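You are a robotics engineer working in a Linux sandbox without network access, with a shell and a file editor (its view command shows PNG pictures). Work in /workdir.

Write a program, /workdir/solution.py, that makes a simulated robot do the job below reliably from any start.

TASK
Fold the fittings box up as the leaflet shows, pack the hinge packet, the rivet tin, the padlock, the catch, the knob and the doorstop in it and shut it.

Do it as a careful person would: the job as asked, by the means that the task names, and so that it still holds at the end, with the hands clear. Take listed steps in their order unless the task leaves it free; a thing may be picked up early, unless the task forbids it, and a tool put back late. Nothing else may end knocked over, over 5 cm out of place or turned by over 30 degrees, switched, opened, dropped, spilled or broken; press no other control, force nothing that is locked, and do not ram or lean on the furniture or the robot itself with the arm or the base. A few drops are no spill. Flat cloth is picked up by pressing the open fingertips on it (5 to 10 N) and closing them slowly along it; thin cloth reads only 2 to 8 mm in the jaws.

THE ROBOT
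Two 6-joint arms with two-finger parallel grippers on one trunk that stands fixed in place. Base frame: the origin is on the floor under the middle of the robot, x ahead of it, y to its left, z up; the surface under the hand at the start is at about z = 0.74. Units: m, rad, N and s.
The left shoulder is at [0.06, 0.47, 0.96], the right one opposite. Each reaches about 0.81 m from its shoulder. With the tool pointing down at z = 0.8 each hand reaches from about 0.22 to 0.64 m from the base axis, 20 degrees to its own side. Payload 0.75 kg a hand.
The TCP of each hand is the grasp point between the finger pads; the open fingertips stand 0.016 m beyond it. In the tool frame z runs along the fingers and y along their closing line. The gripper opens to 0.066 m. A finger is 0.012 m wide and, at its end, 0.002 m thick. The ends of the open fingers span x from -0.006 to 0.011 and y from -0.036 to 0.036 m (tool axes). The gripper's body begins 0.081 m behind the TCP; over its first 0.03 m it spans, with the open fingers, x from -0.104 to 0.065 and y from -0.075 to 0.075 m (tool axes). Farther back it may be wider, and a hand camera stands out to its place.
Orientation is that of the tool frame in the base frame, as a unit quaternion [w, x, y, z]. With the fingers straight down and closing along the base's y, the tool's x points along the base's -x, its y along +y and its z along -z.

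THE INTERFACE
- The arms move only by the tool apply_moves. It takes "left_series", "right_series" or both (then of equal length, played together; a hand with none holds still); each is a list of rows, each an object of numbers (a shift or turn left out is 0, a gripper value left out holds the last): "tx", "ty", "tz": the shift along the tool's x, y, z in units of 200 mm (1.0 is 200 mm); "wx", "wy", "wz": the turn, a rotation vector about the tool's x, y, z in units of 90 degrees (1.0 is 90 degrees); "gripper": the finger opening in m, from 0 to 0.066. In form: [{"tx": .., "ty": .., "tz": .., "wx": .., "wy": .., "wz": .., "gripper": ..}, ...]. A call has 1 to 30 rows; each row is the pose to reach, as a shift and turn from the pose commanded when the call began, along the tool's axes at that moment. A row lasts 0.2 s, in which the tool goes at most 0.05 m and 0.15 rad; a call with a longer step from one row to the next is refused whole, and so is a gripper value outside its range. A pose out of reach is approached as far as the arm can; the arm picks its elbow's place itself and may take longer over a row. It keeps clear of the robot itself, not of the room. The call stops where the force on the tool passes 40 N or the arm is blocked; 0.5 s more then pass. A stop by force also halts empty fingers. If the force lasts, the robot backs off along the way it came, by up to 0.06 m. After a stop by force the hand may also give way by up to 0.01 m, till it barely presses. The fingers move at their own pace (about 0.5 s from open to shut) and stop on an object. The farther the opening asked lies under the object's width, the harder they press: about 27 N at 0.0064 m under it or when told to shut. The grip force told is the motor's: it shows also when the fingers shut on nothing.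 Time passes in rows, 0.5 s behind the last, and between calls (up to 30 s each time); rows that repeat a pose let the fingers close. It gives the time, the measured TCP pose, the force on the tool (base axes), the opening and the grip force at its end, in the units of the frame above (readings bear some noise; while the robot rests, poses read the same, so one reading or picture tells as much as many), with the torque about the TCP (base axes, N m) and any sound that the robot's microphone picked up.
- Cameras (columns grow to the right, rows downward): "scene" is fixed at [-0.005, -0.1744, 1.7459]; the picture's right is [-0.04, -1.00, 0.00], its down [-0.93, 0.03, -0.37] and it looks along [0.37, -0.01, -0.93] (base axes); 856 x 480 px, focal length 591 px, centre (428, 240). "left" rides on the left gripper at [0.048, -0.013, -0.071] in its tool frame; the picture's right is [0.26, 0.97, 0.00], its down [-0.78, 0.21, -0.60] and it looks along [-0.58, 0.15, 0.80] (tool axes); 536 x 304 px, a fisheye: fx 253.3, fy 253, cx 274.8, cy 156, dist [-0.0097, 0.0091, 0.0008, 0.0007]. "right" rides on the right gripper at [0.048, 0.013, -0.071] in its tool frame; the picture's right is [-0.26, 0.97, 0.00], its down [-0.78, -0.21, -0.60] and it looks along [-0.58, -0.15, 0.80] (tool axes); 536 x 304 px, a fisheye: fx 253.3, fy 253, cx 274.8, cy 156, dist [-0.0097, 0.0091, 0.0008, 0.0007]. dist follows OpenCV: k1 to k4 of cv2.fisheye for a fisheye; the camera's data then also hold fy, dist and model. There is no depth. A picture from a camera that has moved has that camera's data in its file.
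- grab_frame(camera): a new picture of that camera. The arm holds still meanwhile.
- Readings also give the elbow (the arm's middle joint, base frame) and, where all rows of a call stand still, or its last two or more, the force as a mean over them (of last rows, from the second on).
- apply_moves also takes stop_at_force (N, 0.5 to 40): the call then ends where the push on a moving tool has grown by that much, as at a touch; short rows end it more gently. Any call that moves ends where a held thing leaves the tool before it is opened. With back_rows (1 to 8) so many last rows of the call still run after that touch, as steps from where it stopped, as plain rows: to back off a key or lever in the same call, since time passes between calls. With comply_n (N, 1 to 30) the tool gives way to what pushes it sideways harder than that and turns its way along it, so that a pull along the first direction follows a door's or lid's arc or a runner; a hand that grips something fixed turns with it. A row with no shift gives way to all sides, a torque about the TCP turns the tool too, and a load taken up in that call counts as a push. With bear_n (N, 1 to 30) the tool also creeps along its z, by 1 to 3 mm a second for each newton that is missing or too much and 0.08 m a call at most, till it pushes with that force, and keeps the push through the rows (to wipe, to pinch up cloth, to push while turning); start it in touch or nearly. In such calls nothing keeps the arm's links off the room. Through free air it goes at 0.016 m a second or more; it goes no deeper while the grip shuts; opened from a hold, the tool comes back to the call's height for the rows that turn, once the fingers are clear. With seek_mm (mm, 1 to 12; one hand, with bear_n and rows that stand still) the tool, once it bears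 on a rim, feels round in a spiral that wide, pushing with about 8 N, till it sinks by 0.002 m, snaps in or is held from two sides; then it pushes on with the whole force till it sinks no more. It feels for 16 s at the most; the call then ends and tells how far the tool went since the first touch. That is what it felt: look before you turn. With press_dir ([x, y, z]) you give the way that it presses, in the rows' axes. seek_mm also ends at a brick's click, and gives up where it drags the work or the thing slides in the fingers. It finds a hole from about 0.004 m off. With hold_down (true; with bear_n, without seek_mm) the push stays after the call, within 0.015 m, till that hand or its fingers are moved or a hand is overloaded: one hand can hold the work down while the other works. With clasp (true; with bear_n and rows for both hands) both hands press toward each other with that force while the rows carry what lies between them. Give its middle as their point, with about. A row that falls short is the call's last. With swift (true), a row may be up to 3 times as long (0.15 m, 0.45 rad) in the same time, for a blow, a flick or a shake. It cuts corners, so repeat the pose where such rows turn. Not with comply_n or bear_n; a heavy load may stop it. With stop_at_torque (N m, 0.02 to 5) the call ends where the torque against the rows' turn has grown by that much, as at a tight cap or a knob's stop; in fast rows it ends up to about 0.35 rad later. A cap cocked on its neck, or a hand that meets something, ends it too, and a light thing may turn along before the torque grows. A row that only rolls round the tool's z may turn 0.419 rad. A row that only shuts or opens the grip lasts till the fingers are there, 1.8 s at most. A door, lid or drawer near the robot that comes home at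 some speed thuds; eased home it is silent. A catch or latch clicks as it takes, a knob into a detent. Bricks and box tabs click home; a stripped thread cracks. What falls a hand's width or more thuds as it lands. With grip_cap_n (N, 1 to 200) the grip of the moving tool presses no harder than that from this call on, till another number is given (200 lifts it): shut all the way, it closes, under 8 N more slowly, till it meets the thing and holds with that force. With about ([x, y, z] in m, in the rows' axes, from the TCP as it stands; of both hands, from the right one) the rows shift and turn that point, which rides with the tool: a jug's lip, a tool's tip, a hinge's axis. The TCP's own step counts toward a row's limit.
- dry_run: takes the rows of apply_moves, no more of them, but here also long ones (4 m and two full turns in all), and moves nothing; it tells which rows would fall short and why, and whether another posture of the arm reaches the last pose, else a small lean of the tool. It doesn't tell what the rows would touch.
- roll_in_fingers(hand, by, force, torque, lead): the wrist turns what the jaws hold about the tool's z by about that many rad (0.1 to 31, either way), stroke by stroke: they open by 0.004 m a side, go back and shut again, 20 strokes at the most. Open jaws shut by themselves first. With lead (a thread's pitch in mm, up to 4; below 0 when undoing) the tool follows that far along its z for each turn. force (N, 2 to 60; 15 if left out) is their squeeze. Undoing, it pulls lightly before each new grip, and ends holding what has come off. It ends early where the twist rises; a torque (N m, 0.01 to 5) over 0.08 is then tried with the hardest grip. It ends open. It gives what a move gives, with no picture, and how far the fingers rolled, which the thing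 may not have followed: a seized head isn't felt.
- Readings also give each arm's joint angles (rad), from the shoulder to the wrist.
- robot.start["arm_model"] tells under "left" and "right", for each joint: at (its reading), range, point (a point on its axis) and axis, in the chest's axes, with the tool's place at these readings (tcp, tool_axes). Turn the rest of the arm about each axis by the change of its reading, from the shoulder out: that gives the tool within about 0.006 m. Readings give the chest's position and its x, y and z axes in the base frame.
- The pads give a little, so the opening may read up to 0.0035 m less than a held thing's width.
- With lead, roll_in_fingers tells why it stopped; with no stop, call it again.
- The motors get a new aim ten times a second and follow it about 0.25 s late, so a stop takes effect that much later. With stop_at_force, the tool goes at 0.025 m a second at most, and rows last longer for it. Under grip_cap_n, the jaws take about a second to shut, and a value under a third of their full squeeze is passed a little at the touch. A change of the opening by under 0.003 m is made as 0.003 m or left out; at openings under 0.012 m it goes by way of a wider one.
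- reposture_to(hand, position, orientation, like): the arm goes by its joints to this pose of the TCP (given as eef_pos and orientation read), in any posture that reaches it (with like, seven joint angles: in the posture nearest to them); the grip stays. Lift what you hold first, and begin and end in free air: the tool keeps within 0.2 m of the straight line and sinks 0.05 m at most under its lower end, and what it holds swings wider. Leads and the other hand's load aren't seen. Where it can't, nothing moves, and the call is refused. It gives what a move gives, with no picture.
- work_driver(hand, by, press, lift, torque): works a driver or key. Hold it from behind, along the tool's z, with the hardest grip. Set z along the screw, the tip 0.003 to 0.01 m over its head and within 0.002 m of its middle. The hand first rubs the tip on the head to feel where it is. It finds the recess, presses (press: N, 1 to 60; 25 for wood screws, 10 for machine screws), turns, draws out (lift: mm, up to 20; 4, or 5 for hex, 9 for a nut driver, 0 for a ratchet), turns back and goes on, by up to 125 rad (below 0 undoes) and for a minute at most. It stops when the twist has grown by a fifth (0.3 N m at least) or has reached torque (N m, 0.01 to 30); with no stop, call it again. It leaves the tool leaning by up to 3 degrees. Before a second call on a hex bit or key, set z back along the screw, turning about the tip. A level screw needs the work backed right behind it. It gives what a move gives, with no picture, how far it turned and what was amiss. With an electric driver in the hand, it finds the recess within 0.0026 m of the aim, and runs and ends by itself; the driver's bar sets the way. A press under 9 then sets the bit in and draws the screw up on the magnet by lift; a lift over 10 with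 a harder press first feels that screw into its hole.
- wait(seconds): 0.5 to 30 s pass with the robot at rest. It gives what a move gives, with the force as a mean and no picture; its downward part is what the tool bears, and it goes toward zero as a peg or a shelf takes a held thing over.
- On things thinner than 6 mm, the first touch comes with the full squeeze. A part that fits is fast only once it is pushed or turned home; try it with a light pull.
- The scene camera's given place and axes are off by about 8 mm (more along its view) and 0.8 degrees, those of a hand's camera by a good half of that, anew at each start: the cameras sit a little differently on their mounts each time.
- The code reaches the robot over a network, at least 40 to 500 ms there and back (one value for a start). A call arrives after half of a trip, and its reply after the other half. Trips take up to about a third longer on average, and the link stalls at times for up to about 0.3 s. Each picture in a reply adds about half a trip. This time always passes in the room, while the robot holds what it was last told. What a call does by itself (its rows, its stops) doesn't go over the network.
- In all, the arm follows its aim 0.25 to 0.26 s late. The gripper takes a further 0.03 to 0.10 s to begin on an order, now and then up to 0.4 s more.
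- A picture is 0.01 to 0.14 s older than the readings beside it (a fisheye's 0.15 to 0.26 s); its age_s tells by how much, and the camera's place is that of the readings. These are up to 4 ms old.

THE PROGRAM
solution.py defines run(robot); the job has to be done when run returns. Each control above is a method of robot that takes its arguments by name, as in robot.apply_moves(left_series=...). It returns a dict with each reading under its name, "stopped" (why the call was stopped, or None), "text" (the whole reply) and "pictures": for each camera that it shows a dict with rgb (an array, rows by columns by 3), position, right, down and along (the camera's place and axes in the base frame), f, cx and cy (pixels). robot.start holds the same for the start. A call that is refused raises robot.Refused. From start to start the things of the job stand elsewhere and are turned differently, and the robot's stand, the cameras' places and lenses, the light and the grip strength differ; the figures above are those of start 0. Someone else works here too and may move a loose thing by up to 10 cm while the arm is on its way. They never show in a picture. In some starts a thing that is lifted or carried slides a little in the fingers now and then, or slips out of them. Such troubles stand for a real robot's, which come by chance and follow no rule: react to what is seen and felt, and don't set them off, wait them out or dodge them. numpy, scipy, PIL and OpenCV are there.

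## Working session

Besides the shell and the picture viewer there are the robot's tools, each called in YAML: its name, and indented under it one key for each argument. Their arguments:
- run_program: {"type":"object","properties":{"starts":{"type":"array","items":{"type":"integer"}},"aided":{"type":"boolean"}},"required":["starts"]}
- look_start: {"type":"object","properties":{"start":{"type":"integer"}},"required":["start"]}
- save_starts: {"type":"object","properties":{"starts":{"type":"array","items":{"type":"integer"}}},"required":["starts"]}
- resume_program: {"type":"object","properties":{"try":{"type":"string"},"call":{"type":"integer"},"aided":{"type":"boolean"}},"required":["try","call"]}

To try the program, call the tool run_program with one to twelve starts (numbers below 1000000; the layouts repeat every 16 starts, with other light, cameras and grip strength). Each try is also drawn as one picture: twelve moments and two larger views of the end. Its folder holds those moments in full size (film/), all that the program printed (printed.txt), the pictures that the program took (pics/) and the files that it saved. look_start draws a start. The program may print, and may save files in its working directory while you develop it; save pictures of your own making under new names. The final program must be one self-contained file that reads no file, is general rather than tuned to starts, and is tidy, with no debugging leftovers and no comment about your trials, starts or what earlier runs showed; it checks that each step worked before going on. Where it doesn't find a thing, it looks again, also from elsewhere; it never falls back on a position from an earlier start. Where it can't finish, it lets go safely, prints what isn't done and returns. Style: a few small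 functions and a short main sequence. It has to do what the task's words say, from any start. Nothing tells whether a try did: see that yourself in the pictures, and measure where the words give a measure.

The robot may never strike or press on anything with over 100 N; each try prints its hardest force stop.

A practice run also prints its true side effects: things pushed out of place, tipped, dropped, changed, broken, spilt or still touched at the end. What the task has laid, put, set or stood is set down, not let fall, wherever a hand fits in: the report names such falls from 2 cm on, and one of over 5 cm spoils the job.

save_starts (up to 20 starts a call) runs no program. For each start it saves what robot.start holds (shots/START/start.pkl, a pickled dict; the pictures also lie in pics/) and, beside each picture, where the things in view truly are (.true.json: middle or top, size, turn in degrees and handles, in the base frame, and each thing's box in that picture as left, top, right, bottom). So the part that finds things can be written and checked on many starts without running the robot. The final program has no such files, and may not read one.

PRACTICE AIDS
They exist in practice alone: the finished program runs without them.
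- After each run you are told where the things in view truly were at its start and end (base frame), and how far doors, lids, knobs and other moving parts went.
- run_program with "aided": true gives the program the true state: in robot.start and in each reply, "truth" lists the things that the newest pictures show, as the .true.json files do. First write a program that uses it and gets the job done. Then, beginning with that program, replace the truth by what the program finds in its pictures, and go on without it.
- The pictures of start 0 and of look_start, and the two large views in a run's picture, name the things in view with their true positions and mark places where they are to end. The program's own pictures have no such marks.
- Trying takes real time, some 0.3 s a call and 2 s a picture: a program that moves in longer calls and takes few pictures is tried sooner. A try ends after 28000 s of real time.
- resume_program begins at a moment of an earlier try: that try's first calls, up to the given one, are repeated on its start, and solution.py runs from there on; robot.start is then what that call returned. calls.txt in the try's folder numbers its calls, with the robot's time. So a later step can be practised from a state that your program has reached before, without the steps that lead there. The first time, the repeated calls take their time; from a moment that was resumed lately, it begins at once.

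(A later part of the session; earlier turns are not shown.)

```bash
cd /workdir; cat src/d_arm.py src/e_find.py
```

```text
# ---------------------------------------------------------------- the arms

OPEN = 66.0
TIP = vec(3.5, 0, 17.5)  # the middle of the fingertips in the tool's frame
UPPER_ARM, FOREARM, HAND, KINK = 305.94, 300.0, 199.7, 0.1974
FLANGE = vec((0, 0, 1), (0, 1, 0), (-1, 0, 0))
LIMITS = vec((-3.054, 3.054), (-1.815, 1.221), (0.035, 3.106), (-3.054, 3.054), (-1.832, 2.199), (-3.054, 3.054))
FRICTION = vec(3, 14, 8, 4, 4, 4) / 1000  # rad by which each joint lags behind its command
STIFFNESS = vec(73, 230, 250, 15, 37, 12) * 1000  # N mm per rad
LEVERS = vec(450, 450, 400, 150, 220, 90)  # mm that the hand sweeps per rad
SAG = vec(0, 34, 21, 0, 0, 0) / 1e6  # rad per mm of lever
FINGER_BALLS = vec((0, 1, 12, 7), (0, 4, 0, 9), (0, 8, -17, 14), (0, 12, -50, 26))
HAND_BALLS = vec((0, -55, -95, 26), (0, -20, -95, 28), (0, 20, -95, 28), (0, 55, -95, 26), (-78, 0, -100, 34),
                 (-45, 0, -105, 28), (50, 0, -80, 24), (0, 0, -135, 38), (0, 0, -170, 35))


class Goal(namedtuple('Goal', 'tip axes width push', defaults=(OPEN, np.zeros(3)))):
    """Where the fingertips are to be, how wide, and with what force they are to push there."""

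    def shifted(self, by):
        return Goal(self.tip + by, self.axes, self.width)

    def raised(self, by):
        return self.shifted(UP * by)

    def backed(self, by):
        return self.shifted(-self.axes[:, 2] * by)

    def eased(self):
        return self.raised(0)

    def opened(self, width):
        return self._replace(width=width)

    def pushing(self, force):
        return self._replace(push=self.push + force)


def at(box, p, axes, width=OPEN, finger=0, push=(0, 0, 0)):
    """The goal, given in the box's frame, that puts the lowest edge of the tips, or of one finger's, at a point."""
    axes = box.axes @ axes
    corner = vec(-4.5 * np.clip(8 * axes[2, 0], -1, 1), finger * width / 2, 0)
    return Goal(box.point(p) - axes @ corner, axes, width, box.axes @ vec(*push))


class Arm:
    """One arm: its kinematics, its calibration, and the commands that make up for its soft joints."""

    def __init__(self, name, start):
        self.name, self.side = name, 1 if name == 'left' else -1
        self.mirror, self.shoulder = np.diag([1., -self.side, 1]), vec(60, 470 * self.side, 960)
        self.offsets, self.sense = np.zeros((2, 6))
        self.cargo, self.holding = np.zeros((0, 4)), None
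        self.park = Goal(vec(300, 620 * self.side, 980), tool(-20 * self.side, 5))
        self.read(start)
        self.rest()
        self.command = self.told

    def read(self, reply):
        self.reading = vec(*reply[self.name + '_joint angles'])[[0, 1, 3, 4, 5, 6]]
        w, x, y, z = reply[self.name + '_orientation']
        self.width = float(np.clip(1000 * reply[self.name + '_grip_width'], 0, OPEN))
        self.told = 1000 * vec(*reply[self.name + '_eef_pos']), Rotation.from_quat([x, y, z, w]).as_matrix(), self.width
        self.joints = self.reading + self.offsets
        self.position, self.axes = self.correct(*self.told[:2], self.reading, self.offsets, np.zeros(6))
        self.tip = self.position + self.axes @ TIP

    def rest(self):
        """Makes the measured pose the goal."""
        self.goal, self.target = Goal(self.tip, self.axes, self.width), self.joints
        self.load, self.bias = np.zeros((2, 6))
        self.steady = False  # whether the commands keep to the same side of the joints' friction

    def rebase(self):
        """Makes the measured pose the goal but keeps up the push, so that no error of place adds to it."""
        self.goal, self.bias = Goal(self.tip, self.axes, *self.goal[2:]), np.zeros(6)
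        return self.goal

    def correct(self, position, axes, reading, offsets, mount):
        """The true pose of something on the hand, from the pose told and the errors of the joints and of its mount."""
        (p0, R0), (p1, R1) = self.forward(reading)[:2], self.forward(reading + offsets)[:2]
        return p1 + R1 @ (R0.T @ (position - p0) + mount[:3]), R1 @ R0.T @ axes @ rotation(mount[3:])

    def forward(self, q):
        """The tool's position and axes, and a point on each joint's axis and that axis."""
        turned = about(2, q[0])
        elbow = turned @ about(1, q[1] + KINK)[:, 2] * UPPER_ARM
        forearm = turned @ about(1, q[1] + q[2] - np.pi / 2)
        wrist, rolled = elbow + forearm[:, 0] * FOREARM, forearm @ about(0, q[3])
        axes = rolled @ about(1, q[4]) @ about(0, q[5]) @ FLANGE
        points = self.shoulder + vec(0 * elbow, 0 * elbow, elbow, wrist, wrist, wrist) @ self.mirror
        turns = vec(UP, turned[:, 1], turned[:, 1], forearm[:, 0], rolled[:, 1], axes[:, 2]) @ self.mirror * -self.side
        axes = self.mirror @ axes @ self.mirror
        return points[3] + axes[:, 2] * HAND, axes, points, turns

    def solve(self, goal):
        """The joint angles for a goal, and by how many mm it could be missed and still be reached with ease."""
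        wrist = self.mirror @ (goal.tip - goal.axes @ (TIP + UP * HAND) - self.shoulder)
        spare = UPPER_ARM + FOREARM - 2 - norm(wrist)
        span = norm(wrist) + min(spare, 0)
        heading = np.arctan2(wrist[1], wrist[0])
        pitch = np.arctan2(norm(wrist[:2]), wrist[2]) - KINK
        pitch -= np.arccos((UPPER_ARM ** 2 + span ** 2 - FOREARM ** 2) / (2 * UPPER_ARM * span))
        bend = np.pi + KINK - np.arccos((UPPER_ARM ** 2 + FOREARM ** 2 - span ** 2) / (2 * UPPER_ARM * FOREARM))
        L = (about(2, heading) @ about(1, pitch + bend - np.pi / 2)).T @ self.mirror @ goal.axes @ self.mirror @ FLANGE.T
        q = vec(heading, pitch, bend, np.arctan2(L[1, 0], -L[2, 0]), np.arccos(np.clip(L[0, 0], -1, 1)),
                np.arctan2(L[0, 1], L[0, 2]))
        read = q - self.offsets
        return q, min(spare, 300 * min((read - LIMITS[:, 0]).min() - 0.03, (LIMITS[:, 1] - read).min() - 0.03,
                                       read[4] - 0.15, 2.4 - abs(read[3])))

    def ease(self, *goals):
        return min(self.solve(goal)[1] for goal in goals)

    def row(self, q, width, push=np.zeros(3)):
        """The pose to command so that the joints come to q, and push, against their sag and friction."""
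        q = self.target + (q - self.target + np.pi) % (2 * np.pi) - np.pi
        position, axes, points, turns = self.forward(q)
        lever = np.cross(turns, position + axes @ TIP - points)
        load = lever @ push / STIFFNESS
        if not self.steady:
            self.sense = np.clip(self.sense + (q - self.target + load - self.load) / 0.003, -1, 1)
        self.target, self.load = q, load
        sag = -np.cross(turns, position - points)[:, 2] * SAG
        command = q - self.offsets - sag + FRICTION * self.sense + self.bias + load
        return *self.forward(np.clip(command, *(LIMITS + (0.015, -0.015)).T))[:2], width

    def series(self, rows):
        """Rows as the robot takes them: relative to the pose last commanded."""
        origin, turn, _ = self.command
        return [dict(zip(('tx', 'ty', 'tz', 'wx', 'wy', 'wz', 'gripper'), map(float, (
            *(position - origin) @ turn / 200, *rotation_vector(turn.T @ axes) * 2 / np.pi,
            np.clip(width, 0, OPEN) / 1000)))) for position, axes, width in rows]

    def balls(self, q=None, width=None, whole=False):
        """Balls (x, y, z, radius) that fill the hand, what it holds and the forearm, or the whole arm."""
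        position, axes, points, _ = self.forward(self.joints if q is None else q)
        finger = FINGER_BALLS + (0, (self.width if width is None else width) / 2, 0, 0)
        hand = np.vstack([finger, finger * (1, -1, 1, 1), HAND_BALLS, self.cargo])
        hand[:, :3] = position + hand[:, :3] @ axes.T
        links = [(*points[3] + (points[2] - points[3]) * t, 40) for t in (0, 0.2, 0.4, 0.6)]
        if whole:
            links += [(*points[2] + (end - points[2]) * t, 62) for end in points[[0, 3]] for t in (0, 0.2, 0.4)]
            links += [(*points[0] + (points[2] - points[0]) * t, 75) for t in (0, 0.2, 0.4)]
        return np.vstack([hand, links])


def gap(balls, others):
    return (norm(balls[:, None, :3] - others[:, :3], axis=2) - balls[:, None, 3] - others[:, 3]).min()


def headroom(balls):
    """How far balls are from the bench and from the robot's trunk."""
    trunk = np.hypot(np.maximum(balls[:, 0] - 180, 0), np.maximum(balls[:, 2] - 870, 0))
    return np.minimum(trunk, balls[:, 2] - BENCH) - balls[:, 3]


# ---------------------------------------------------------------- finding things

CELL = 2.5
MAP = np.stack(np.meshgrid(np.arange(130, 800, CELL), np.arange(-720, 720, CELL), BENCH, indexing='ij'), -1)[:, :, 0]
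Fitting = namedtuple('Fitting', 'shape width grip turns spot')


def block(length, width, low, high):
    return vec(*product((-length / 2, length / 2), (-width / 2, width / 2), (low, high)))


def disc(diameter, *heights):
    return vec(*((diameter / 2 * np.cos(a), diameter / 2 * np.sin(a), z) for a in np.arange(16) * np.pi / 8
                 for z in heights))


SHACKLE, RIDGE = block(24, 24, 5, 11) + (27, 0, 0), block(46, 18, 3, 16)
# Each fitting's corners, its width and what the jaws read across it, the turn after which it looks the same again
# (0 if round), and its spot in the box.
FITTINGS = {
    'hinge packet': Fitting(block(79, 25, 0, 20), 25, 24, 180, (-52, -20)),
    'rivet tin': Fitting(disc(39, 0, 20), 39, 38, 0, (52, -33)),
    'padlock': Fitting(block(30, 34, 0, 16), 34, 33, 360, (-2, -25)),
    'catch': Fitting(np.vstack([block(46, 28, 0, 3), RIDGE]), 28, 18, 180, (52, 22)),
    'knob': Fitting(np.vstack([disc(20, 0), disc(30, 15, 21), disc(22, 24)]), 30, 26, 0, (-52, 41)),
    'doorstop': Fitting(np.vstack([disc(34, 0), disc(29, 22)]), 34, 29, 0, (-2, 37))}


def placed(shape, place):
    """A shape's points when it stands at (x, y, z, yaw)."""
    return shape @ yawed(place[3]).T + place[:3]


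def grown(mask, by):
    return cv2.distanceTransform(np.uint8(~mask), cv2.DIST_L2, 5) <= by / CELL


def footprint(name):
    """Points that fill a fitting."""
    shape = np.vstack([FITTINGS[name].shape] + [SHACKLE] * (name == 'padlock'))
    return np.vstack([shape * t + corner * (1 - t) for corner in shape[::1 + len(shape) // 9] for t in (0.15, 0.3, 0.5, 1)])


def cell(points):
    return np.round((points[:, :2] - MAP[0, 0, :2]) / CELL).astype(int)


def cells(points):
    """The map's cells that points lie over."""
    mask, (i, j) = np.zeros(MAP.shape[:2], bool), cell(points).T
    keep = (i >= 0) & (i < mask.shape[0]) & (j >= 0) & (j < mask.shape[1])
    mask[i[keep], j[keep]] = True
    return mask


def covered(view, points):
    """The map's cells that a surface, given by its points, hides in a view."""
    return ~grown(~grown(cells(view.on_level(view.pixels(points), BENCH)), 9), 9)


def search_box(view, box, hinges):
    """Finds the box anywhere on the bench, by its card being brighter and more tan than what surrounds it."""
    pixels = view.pixels(MAP)
    card, seen = view.sample(view.bright + 3 * np.minimum(view.tan, 0.7), pixels), view.shows(pixels)
    card = np.where(seen, np.clip(card - np.median(card[seen]), -0.5, 0.9), 0.2).astype(np.float32)
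    guesses = []
    for yaw in range(-180, 180, 4):
        trial = Box(450, 0, yaw, box.angles)
        shape = covered(view, trial.surface())
        rim = grown(shape, 25) & ~shape
        left, top, width, height = cv2.boundingRect(np.uint8(rim))
        pattern = np.float32(shape / shape.sum() - rim / rim.sum())[top:top + height, left:left + width]
        match = cv2.matchTemplate(cv2.copyMakeBorder(card, 40, 40, 40, 40, cv2.BORDER_CONSTANT), pattern, cv2.TM_CCORR)
        _, score, _, (column, row) = cv2.minMaxLoc(match)
        trial.place[:2] += (vec(row - top, column - left) - 40) * CELL
        guesses.append((score, trial))
    guesses = [guess for _, guess in sorted(guesses, key=lambda g: -g[0])[:6]]
    return best(fit_box(guess, [view], 12, hinges, (8, 5, 3, 1.5, 1)) for guess in guesses)


def tints(colour):
    """How much each pixel looks like each fitting, from its colour against the bench's."""
    light, yellow, red = np.moveaxis(colour + np.float32((0, 0.22, 0.13)), -1, 0)
    grey = ramp(np.hypot(yellow, 1.5 * red), 0.23, 0.11)
    return {'hinge packet': ramp(yellow, -0.08, -0.2),
            'rivet tin': ramp(red, -0.03, -0.11) * ramp(abs(yellow - 0.07), 0.22, 0.14),
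            'padlock': ramp(yellow - 2.6 * red, 0.15, 0.35) * ramp(yellow + 0.6 * light, 0.38, 0.52),
            'catch': grey * ramp(light, 0.05, 0.25),
            'knob': ramp(red, 0.5, 0.75),
            'doorstop': grey * ramp(light, -0.1, -0.25),
            'steel': grey}


def locate(view, name, place):
    """Fits a fitting's shape to a picture near a place. Gives the place and how well it fits, up to 1."""
    fitting = FITTINGS[name]
    ring = view.pixels(placed(np.vstack([disc(size, 0) for size in (60, 80, 100, 120)]), place))
    if view.shows(ring).sum() < 10:
        return place, 0
    colours = view.sample(view.colour, ring)[view.shows(ring)]
    woody = colours[:, 2] >= np.percentile(colours[:, 2], 30)
    left, top, width, height = cv2.boundingRect(np.int32(np.clip(ring, 0, vec(*view.free.shape[::-1]) - 1)))
    window = np.s_[top:top + height, left:left + width]
    tint, seen = tints(view.colour[window] - np.median(colours[woody], 0)), view.free[window] > 0
    own = np.maximum(tint[name], tint['catch'] * 0.8) if name in ('hinge packet', 'rivet tin') else tint[name]

    def area(shape, place):
        return cv2.fillConvexPoly(np.zeros(seen.shape, np.uint8), view.hull(placed(shape, place)) - (left, top), 1) > 0

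    def shaded(place):
        return area(RIDGE, place) & ~area(RIDGE[1::2], place) if name == 'catch' else ~seen

    def overlap(place):
        body, dim = area(fitting.shape, place) & seen, shaded(place)
        total = (own - 0.45)[body & ~dim].sum() + 0.25 * own[body & dim].sum()
        return total + (tint['steel'][area(SHACKLE, place) & seen].sum() if name == 'padlock' else 0)

    for step in (8, 8, 4, 4, 2, 2, 1, 1, 0.5):
        place = max((place + vec(x, y, 0, 0) * step for x, y in product((0, -1, 1), repeat=2)), key=overlap)
        turns = range(0, fitting.turns, 15) if step > 2 else vec(0, -2, 2) * step
        if fitting.turns:
            place = max((place + vec(0, 0, 0, turn) for turn in turns), key=overlap)
    whole = area(fitting.shape, place)
    body, rim = whole & seen, area(fitting.shape + 9 * unit(fitting.shape * (1, 1, 0)), place) & ~whole & seen
    if body.sum() < 0.5 * cv2.contourArea(view.hull(placed(fitting.shape, place))) or not rim.any():
        return place, 0
    body &= ~shaded(place)
    return place, min(own[body].mean(), 2.5 * tint[name][body].mean()) - 1.5 * max(own[rim].mean() - 0.1, 0)


def opened(mask, by):
    """A mask without its parts that are narrower than twice some length."""
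    return grown(~grown(~mask, by), by)


def around(image):
    """The mean of a map between 25 and 50 mm from each cell."""
    outer, inner = (cv2.blur(np.float32(image), (size, size)) for size in (41, 21))
    return (41 ** 2 * outer - 21 ** 2 * inner) / (41 ** 2 - 21 ** 2)


def find_boards(white):
    """Points on each leaflet's board and stand. A board leans back by 30 degrees from its lower edge."""
    sheets = np.uint8(grown(~grown(~grown(white, 3), 7), 11))
    for outline in cv2.findContours(sheets, cv2.RETR_EXTERNAL, cv2.CHAIN_APPROX_NONE)[0]:
        if cv2.contourArea(outline) * CELL ** 2 < 8000:
            continue
        corners = MAP[tuple(cv2.approxPolyDP(cv2.convexHull(outline), 2, True)[:, 0, ::-1].T)]
        edges = [(a, b) for a, b in zip(corners, np.roll(corners, -1, 0)) if abs(unit(b - a)[1]) > 0.9]
        a, b = min(edges, key=lambda edge: (edge[0] + edge[1])[0] - norm(edge[1] - edge[0]) / 2, default=corners[:2])
        a, b = sorted((a, b), key=lambda end: abs(end[1]))
        along = unit(b - a)
        back = np.cross(along, UP) * np.sign(along[1])
        foot = np.linspace(a - 5 * along, a + (max(norm(b - a), 418) + 5) * along, 54)
        yield from (foot + back * d + UP * 1.73 * d for d in range(0, 155, 4))
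        yield from (foot[[0, -1]] + back * d + UP * z for d in range(0, 200, 8) for z in range(0, int(1.7 * d), 8))


class Room:
    """The bench as a picture shows it: where it is bare, the leaflets' boards and the clutter of other things."""

    def __init__(self, view, box):
        pixels, card = view.pixels(MAP), covered(view, box.surface())
        colour, seen = view.sample(view.colour, pixels), view.shows(pixels)
        self.view, self.wood = view, np.median(colour[grown(card, 60) & ~grown(card, 12) & seen], 0)
        light, yellow, red = cv2.split(cv2.GaussianBlur(colour, (0, 0), 1.2) - self.wood)
        white = seen & (light > 0.1) & (np.hypot(yellow + 0.2, 2 * red + 0.24) < 0.12)
        self.boards = np.vstack([MAP[-1, -1], *find_boards(white)])
        self.hidden = ~seen | covered(view, self.boards)
        plain = (np.hypot(*np.gradient(light)) < 0.045) & (np.hypot(yellow, 2 * red) < 0.13)
        _, patches, sizes, _ = cv2.connectedComponentsWithStats(np.uint8(opened(plain & ~self.hidden & ~card, 12)))
        self.bare = (patches > 0) & (sizes[patches, cv2.CC_STAT_AREA] * CELL ** 2 > 8000)
        outline = cv2.convexHull(np.argwhere(self.bare)[:, ::-1])
        self.bench = cv2.fillConvexPoly(np.zeros(seen.shape, np.uint8), outline, 1) > 0
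        self.clutter = opened(~(plain | grown(card | self.hidden, 10) | grown(~self.bench, 8)), 4)

    def solids(self, places):
        """Points on the boards and on all clutter but the fittings at these places."""
        fittings = [covered(self.view, placed(footprint(name), place)) for name, place in places.items()]
        others = opened(self.clutter & ~grown(np.any([self.clutter & False, *fittings], 0), 12), 5)
        feet = MAP[::3, ::3][others[::3, ::3]]
        points = np.vstack([feet + UP * z for z in (8, 22, 36, 50)] + [self.boards[:1]])
        behind = self.view.on_level(self.view.pixels(points), BENCH)
        return np.vstack([self.boards, points[View.sample(np.uint8(others), cell(behind)[:, ::-1]) > 0]])

    def crop(self, view, but):
        """Hides all that a view shows beside the bench, but for a thing given by its points."""
        points = view.on_level(np.indices(view.free.shape[::-1]).T.reshape(-1, 2), BENCH)
        spots = np.clip(cell(points)[:, ::-1], -9, 9999).reshape(*view.free.shape, 2)
        bench = view.sample(np.uint8(grown(self.bench, 8)), spots, cv2.INTER_NEAREST)
        view.free &= cv2.dilate(cv2.fillConvexPoly(bench, view.hull(but), 1), np.ones((15, 15)))
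        return view

    def find(self, name, view):
        """Searches a view of the bench for a fitting. Gives its place and how well it fits."""
        pixels = view.pixels(MAP + UP * 15)
        colour, hidden = view.sample(view.colour, pixels), ~view.shows(pixels) | covered(view, self.boards)
        colour -= self.wood if view is self.view else np.median(colour[self.bare & ~hidden], 0)
        colour[..., 0] -= cv2.medianBlur(np.uint8(np.clip(colour[..., 0] * 80 + 128, 0, 255)), 41) / 80 - 1.6
        tint = tints(colour)[name] * ~hidden
        crowd = around(np.maximum(self.clutter, 0.5 * (~self.bench | self.hidden)))
        hope = (cv2.GaussianBlur(tint, (0, 0), 4) - around(tint)) * (1 - crowd) * grown(self.bench, 25)
        found = [(None, 0)]
        for _ in range(4):
            peak = np.unravel_index(hope.argmax(), hope.shape)
            if hope[peak] > 0.1:
                place, score = locate(view, name, vec(*MAP[peak], 0))
                found.append((place, score * (1 - crowd[peak])))
            hope[grown(cells(MAP[peak][None]), 35)] = 0
        dbg(found=found[1:])
        return max(found, key=lambda pair: pair[1])
```

```bash
cd /workdir; cat src/f_rig.py src/g_job.py
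```

```text
# ---------------------------------------------------------------- moving

def between(a, b, t):
    """The pose that lies a part t of the way from pose a to pose b."""
    return a[0] + (b[0] - a[0]) * t, a[1] @ rotation(rotation_vector(a[1].T @ b[1]) * t)


def strides(a, b, step, turn):
    """How many steps of some length and turn lie between two poses."""
    return max(norm(b[0] - a[0]) / step, norm(rotation_vector(a[1].T @ b[1])) / turn)


def paced(rows):
    """Each arm's rows, with more put in wherever a step would be longer than the robot allows."""
    result = {arm: [arm.command] for arm in rows}
    for moment in zip(*rows.values()):
        legs = [(series, series[-1], row) for series, row in zip(result.values(), moment)]
        count = 1 + int(max(strides(a, b, 48, 0.145) for _, a, b in legs))
        for series, a, b in legs:
            series += [(*between(a, b, (k + 1) / count), b[2]) for k in range(count)]
    return {arm: series[1:] for arm, series in result.items()}


class Rig:
    """Moves the two arms."""

    def __init__(self, robot):
        self.robot, self.reply, self.clicks = robot, robot.start, 0
        self.left, self.right = self.arms = Arm('left', robot.start), Arm('right', robot.start)

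    def other(self, arm):
        return self.right if arm is self.left else self.left

    def call(self, control, **arguments):
        try:
            reply = getattr(self.robot, control)(**arguments)
        except self.robot.Refused as refusal:
            raise Failed(f'a call was refused: {refusal}')
        self.clicks += ''.join(re.findall('heard.*', reply['text'])).count('click')
        if 'time_s' in reply:
            self.reply = reply
            for arm in self.arms:
                arm.read(reply)
        return reply

    def wait(self, seconds):
        self.call('wait', seconds=seconds)

    def anchor(self, arm):
        """Sends the last command as an absolute pose, since the rows only ever tell the way on from it."""
        x, y, z, w = Rotation.from_matrix(arm.command[1]).as_quat().tolist()
        self.call('reposture_to', hand=arm.name, position=(arm.command[0] / 1000).tolist(), orientation=[w, x, y, z],
                  like=self.reply[arm.name + '_joint angles'])

    def play(self, rows, **options):
        """Sends rows for one arm or both, 30 at a time."""
        while any(rows.values()):
            rows = paced(rows)
            reply = self.call('apply_moves', **options, **{
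                arm.name + '_series': arm.series(series[:30]) for arm, series in rows.items()})
            ended = re.search(r'(?:stopped in|out of reach.*?) row (\d+)', reply['text'])
            done, count = int(ended.group(1)) if ended else 30, max(map(len, rows.values()))
            for arm, series in rows.items():
                arm.command = series[:done][-1]
            if 'now the measured one' in reply['text']:
                rows = {arm: rows.get(arm, [arm.command] * count) for arm in self.arms}
                for arm in self.arms:
                    arm.command = arm.told
            if 'left the tool' in (reply['stopped'] or '') and not any(len(arm.cargo) for arm in self.arms):
                done = max(done - 1, 1)  # it was only card that slid out of a pinch
            elif reply['stopped'] or ended:
                for arm in self.arms:
                    arm.rest()
                raise Failed(reply['stopped'] or 'a pose was out of reach')
            rows = {arm: series[done:] for arm, series in rows.items()}

    def move(self, arm, *goals, also=(), step=25, turn=0.11, hold=0, **options):
        """Moves in straight lines through the goals, and the other arm in step with it through its own."""
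        paths = {arm: goals, self.other(arm): also} if also else {arm: goals}
        rows = {mover: [] for mover in paths}
        for k in range(len(goals)):
            legs = {mover: (mover.goal, path[min(k, len(path) - 1)]) for mover, path in paths.items()}
            count = max(max(strides(a, b, step, turn), norm(b.push - a.push) / 6, 1) for a, b in legs.values())
            for mover, (a, b) in legs.items():
                for t in np.linspace(0, 1, int(count + 1.99))[1:]:
                    q = mover.solve(Goal(*between(a, b, t)))[0]
                    rows[mover].append(mover.row(q, b.width, a.push + (b.push - a.push) * t))
                mover.goal = b
        self.play({mover: series + series[-1:] * hold for mover, series in rows.items()}, **options)

    def grip(self, arm, width, rows=4, **options):
        self.move(arm, arm.goal.opened(width), hold=rows - 1, **options)

    def settle(self, arm, tolerance=1.5):
        """Corrects the command, by a few newtons at most, until the fingertips have got to their goal."""
        limit = 6 * LEVERS / STIFFNESS
        for _ in range(3):
            if norm(arm.tip - arm.goal.tip) < tolerance:
                return
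            error = np.where(abs(arm.target - arm.joints) > 0.0015, arm.target - arm.joints, 0)
            arm.bias = np.clip(arm.bias + error * np.where(np.sign(error) * arm.sense > 0.5, 1, 0.5), -limit, limit)
            arm.sense = np.where(error, np.sign(error), arm.sense)
            self.move(arm, arm.goal)

    def route(self, arm, goal, obstacles):
        """Joint angles to pass on the way to a goal: the shortest of some raised and widened ways that is clear."""
        tree, others = cKDTree(obstacles), self.other(arm).balls(whole=True)

        def clearance(q, width):
            balls = arm.balls(q, width)
            room = min((tree.query(balls[:, :3])[0] - balls[:, 3]).min(), headroom(balls).min())
            return min(room, gap(balls, others) - 8), balls[0, :3]

        def via(end, height, shift=(0, 0)):
            tip = vec(*end.tip[:2] + vec(*shift) * (1, arm.side), max(end.tip[2], BENCH + height))
            return np.clip(arm.solve(end._replace(tip=tip))[0], *(LIMITS + (0.12, -0.12)).T + arm.offsets)

        def danger(way):
            worst = 0
            for k, (a, b) in enumerate(zip(way, way[1:])):
                for t in np.linspace(0, 1, int(abs(b - a) @ LEVERS / 30) + 2)[1:]:
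                    clear, place = clearance(a + (b - a) * t, goal.width if k else arm.goal.width)
                    worst = max(worst, min(20, *(c - 3 + 0.2 * norm(place - p) for c, p in ends)) - clear)
            return worst

        first, last = arm.target, arm.solve(goal)[0]
        ends = clearance(first, arm.goal.width), clearance(last, goal.width)
        ways = [[first, first, last]] + [
            [first, via(arm.goal, height), via(arm.goal, height, shift), via(goal, height, shift), via(goal, height), last]
            for height in (70, 110, 160, 220, 290) for shift in ((0, 0), (-50, 0), (0, 90), (-50, 180))]
        tried = []
        for way in sorted(ways, key=lambda way: (abs(np.diff(way, axis=0)) @ LEVERS).sum()):
            tried.append((danger(way), way))
            if not tried[-1][0]:
                break
        worst, way = min(tried, key=lambda pair: pair[0])
        dbg(route=(arm.name, len(tried), worst, [round(c) for c, _ in ends]))
        if worst > 25:
            raise Failed('no way is clear')
        return way

    def swing(self, arm, way, goal):
        """Moves by the joints along a way to a goal."""
        rows, arm.bias = [], np.zeros(6)
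        for k, (a, b) in enumerate(zip(way, way[1:])):
            poses = [arm.forward(q)[:2] for q in np.linspace(a, b, 9)]
            pace = max(strides(*leg, 35, 0.125) for leg in zip(poses, poses[1:]))
            if pace > 0.005 or k == len(way) - 2:
                steps = np.linspace(a, b, int(max(8 * pace, abs(b - a).max() / 0.2)) + 2)[1:]
                rows += [arm.row(q, goal.width if k else arm.goal.width) for q in (*steps, b)]
        arm.goal = goal
        self.play({arm: rows})


# ---------------------------------------------------------------- looking

Sighting = namedtuple('Sighting', 'arm reading told seen weight round')
ERRORS = np.r_[np.tile(np.repeat((0.05, 0.05, 6, 0.008), 3), 2), np.repeat((8, 0.014), 3)]
WIDE = (34, 24, 16, 10, 6, 4, 2.5, 1.5, 1)
ANY_ANGLE = range(1, 112, 9)
WALLS = ('far side', 'near side', 'far front ear', 'near front ear', 'front', 'top', 'inner')


class Job(Rig):
    """The robot, and what it knows of its own errors, the box, the fittings and the room."""

    def __init__(self, robot):
        super().__init__(robot)
        self.box, self.room, self.places, self.stowed = Box(0, 0), None, {}, set()
        self.solids, self.locked = np.zeros((1, 3)), False
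        self.unsure = {}  # the hinges being worked on, and the angles that a mishap may leave them at
        self.errors, self.sightings, self.rounds = np.zeros(30), [], []

    def camera(self, arm, reading, told, errors):
        """The true pose of an arm's camera, or of the scene camera."""
        if arm is None:
            return told[0] + errors[24:27], told[1] @ rotation(errors[27:30])
        return arm.correct(*told, reading, *errors[12 * self.arms.index(arm):][:12].reshape(2, 6))

    def view(self, arm=None):
        """A new picture from an arm's camera, or from the scene camera."""
        name = arm.name if arm else 'scene'
        view = View(self.call('grab_frame', camera=name)['pictures'][name])
        view.position, view.axes = self.camera(arm, arm and arm.reading, view.told, self.errors)
        if arm and arm.holding:
            view.doubt = 2, 0.02
        elif not self.sightings:
            view.doubt = 8, 0.014
        for each in self.arms:
            if each is arm:
                view.hide_fingers(arm.position, arm.axes, arm.width)
            else:
                view.hide_balls(each.balls(whole=True))
        return view

    def sight(self, arm=None):
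        """Notes where a camera sees itself over the flat blank, and calibrates anew."""
        view = self.view(arm)
        view.doubt = 8, 0.05 if arm else 0.014
        fit = best(fit_box(self.box, [view], 0.01, scales=WIDE[k:]) for k in range(4))
        dbg(sight=(arm, view, fit))
        if fit.share < 0.36:
            return False
        error = fit.cameras[0]
        seen = self.box.local(view.position + error[:3]), self.box.axes.T @ view.axes @ rotation(error[3:])
        spread = fit.spread[3:, 3:] + np.diag(np.repeat((0.7, 0.003 if arm else 0.0005), 3) ** 2)
        weight = np.linalg.inv(np.linalg.cholesky(spread))
        self.sightings.append(Sighting(arm, arm and arm.reading, view.told, seen, weight, len(self.rounds) - 1))
        self.calibrate()
        return True

    def calibrate(self):
        """Finds the errors, and the blank's place in each round, that agree best with all sightings."""
        def misfit(x):
            misses = [x[:30] / ERRORS]
            for s in self.sightings:
                position, axes = self.camera(s.arm, s.reading, s.told, x)
                box = Box(*x[30 + 3 * s.round:][:3])
                miss = s.weight @ np.r_[position - box.point(s.seen[0]), rotation_vector(s.seen[1].T @ box.axes.T @ axes)]
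                misses.append(miss / (1 + miss @ miss / 50) ** 0.35)
            return np.concatenate(misses)
        scale = np.r_[ERRORS, np.tile((8, 8, 1), len(self.rounds))]
        x = least_squares(misfit, np.concatenate([self.errors, *self.rounds]), x_scale=scale, max_nfev=6).x
        dbg(misfit=misfit(x))
        self.errors, self.rounds = x[:30], list(x[30:].reshape(-1, 3))
        self.box.place = self.rounds[-1].copy()
        for arm, offsets in zip(self.arms, x[:24].reshape(2, 12)[:, :6]):
            arm.target, arm.offsets = arm.target + offsets - arm.offsets, offsets
            arm.read(self.reply)
            position, axes = arm.forward(arm.target)[:2]
            arm.goal = arm.goal._replace(tip=position + axes @ TIP, axes=axes)

    def loose(self, doubt):
        """The hinges that may have moved since they were last seen."""
        return {name: doubt for name, angle in self.box.angles.items() if angle and not (self.locked and name in WALLS)}

    def look(self, *arms, scan=(), shift=4, views=()):
        """Fits the box anew to the hands' pictures. scan names the hinges to measure, and the angles to try."""
        views = [*views, *map(self.view, arms)]
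        guesses, free = self.box.variants(dict(scan)), dict.fromkeys(hinges_of(scan), 7)
        loose = {**self.loose(3), **free}
        if len(guesses) > 3:
            rough = [fit_box(guess, views, shift, free, scales=(6, 2.5)) for guess in guesses]
            guesses = [fit.box for fit in sorted(rough, key=lambda fit: -fit.score)[:3]]
        fit = best(fit_box(guess, views, shift, loose, scales=(6, 3, 1.5, 1)) for guess in guesses)
        if fit.share < 0.33 or shift > 4:
            fit = best([fit, *(fit_box(fit.box, views, 12, loose, scales=WIDE[k:]) for k in range(4))])
        dbg(look=(arms, scan, fit))
        if fit.share < 0.2:
            raise Failed('the box is not where it was expected')
        self.box = Box(*fit.box.place, {**self.box.angles, **{name: fit.box.angle(name) for name in free}})

    def packed(self, name):
        """Whether a fitting has been set down in the box, or has slipped out of the fingers into it."""
        place = self.box.local(self.places.get(name, np.zeros(4))[:3])
        return name in self.stowed or self.locked and (abs(place[:2]) < (92, 68)).all()

    def obstacles(self, but=None):
        """Points on everything that the arms must keep clear of."""
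        fittings = [placed(footprint(name), place) for name, place in self.places.items() if name != but]
        return np.vstack([self.box.surface(), self.solids, *fittings])

    def travel(self, arm, goal):
        """Takes an arm to a goal through free air. The other one makes room unless it is holding the box."""
        if goal is not arm.park and not self.other(arm).holding:
            self.park(self.other(arm))
        if arm.ease(goal) < -3:
            raise Failed('a pose is out of reach')
        self.swing(arm, self.route(arm, goal, self.obstacles()), goal)

    def park(self, *arms):
        for arm in arms or self.arms:
            if norm(arm.goal.tip - arm.park.tip) > 60:
                self.travel(arm, arm.park)


# ---------------------------------------------------------------- getting ready

def survey(job):
    """Finds the box, the room and the loose fittings in a picture of the whole bench."""
    job.park()
    for arm in job.arms:
        job.anchor(arm)
    view, loose = job.view(), job.loose(6)
    fit = best([search_box(view, job.box, loose), fit_box(job.box, [view], 6, loose)])
    for key, angles in job.unsure.items():
        free = dict.fromkeys(hinges_of([key]), 7)
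        other = best(fit_box(guess, [view], 3, free, (4, 2, 1)) for guess in fit.box.variants({key: angles}))
        fit = best([fit, fit_box(other.box, [view], 6, loose)])
    if fit.share < 0.3:
        raise Failed('the box is not in sight')
    view.adjust(fit.cameras[0])
    job.box, job.room = fit.box, Room(view, fit.box)
    job.places = {name: place for name, place in job.places.items() if job.packed(name)}
    for name in FITTINGS.keys() - job.stowed:
        place, score = job.room.find(name, view)
        dbg(item=(name, place, score))
        if score > (0.6 if job.packed(name) else 0.4):
            job.places[name] = place
    job.solids = job.room.solids(job.places)
    dbg(look=((), None, fit))


def viewpoint(job, arm, azimuth, lean, roll, target=None):
    """A free pose with this orientation from which the arm's camera looks at the box or a target, if there is one."""
    axes, solids = tool(azimuth * arm.side, lean) @ yawed(roll * arm.side), cKDTree(job.obstacles())
    for z, v, u in product((0, 50), (90, 0, 150, -90, -170), (0, -60, 60)):
        aim = job.box.point((u, v * arm.side - 50 * (arm is job.right), z)) if target is None else target + (u, 0, z)
        goal = Goal(aim - axes @ (-100, 0, 115), axes)
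        q, ease = arm.solve(goal)
        balls = arm.balls(q)
        if ease > 20 and min((solids.query(balls[:, :3])[0] - balls[:, 3]).min(), headroom(balls).min()) > 40:
            return goal


def calibrate(job, orientations):
    """Calibrates both arms and the scene camera by looking at the flat blank from several sides."""
    survey(job)
    earlier = list(job.sightings)
    job.rounds.append(job.box.place.copy())
    try:
        job.sight()
        for arm in job.arms:
            for goal in filter(None, (viewpoint(job, arm, *orientation) for orientation in orientations)):
                job.travel(arm, goal)
                job.sight(arm)
            if sum(sighting.arm is arm for sighting in job.sightings) < 2:
                raise Failed(f'the {arm.name} camera does not find the box')
        survey(job)
        if norm(job.box.place - job.rounds[-1]) > 6:
            raise Failed('the box has moved')
    except Failed:
        job.sightings = earlier
        job.rounds.pop()
        raise


def inspect(job):
    """Measures the hinges that were being worked on, from pictures taken all round."""
    views = [job.room.view]
    for arm, azimuth in product(job.arms, (-80, 0)):
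        if goal := viewpoint(job, arm, azimuth, 10, 0):
            job.travel(arm, goal)
            views.append(job.view(arm))
    for key in [*job.unsure, *[*job.unsure][:-1]]:
        job.look(views=views, scan={key: [job.box.angle(key), *job.unsure[key]]})
```

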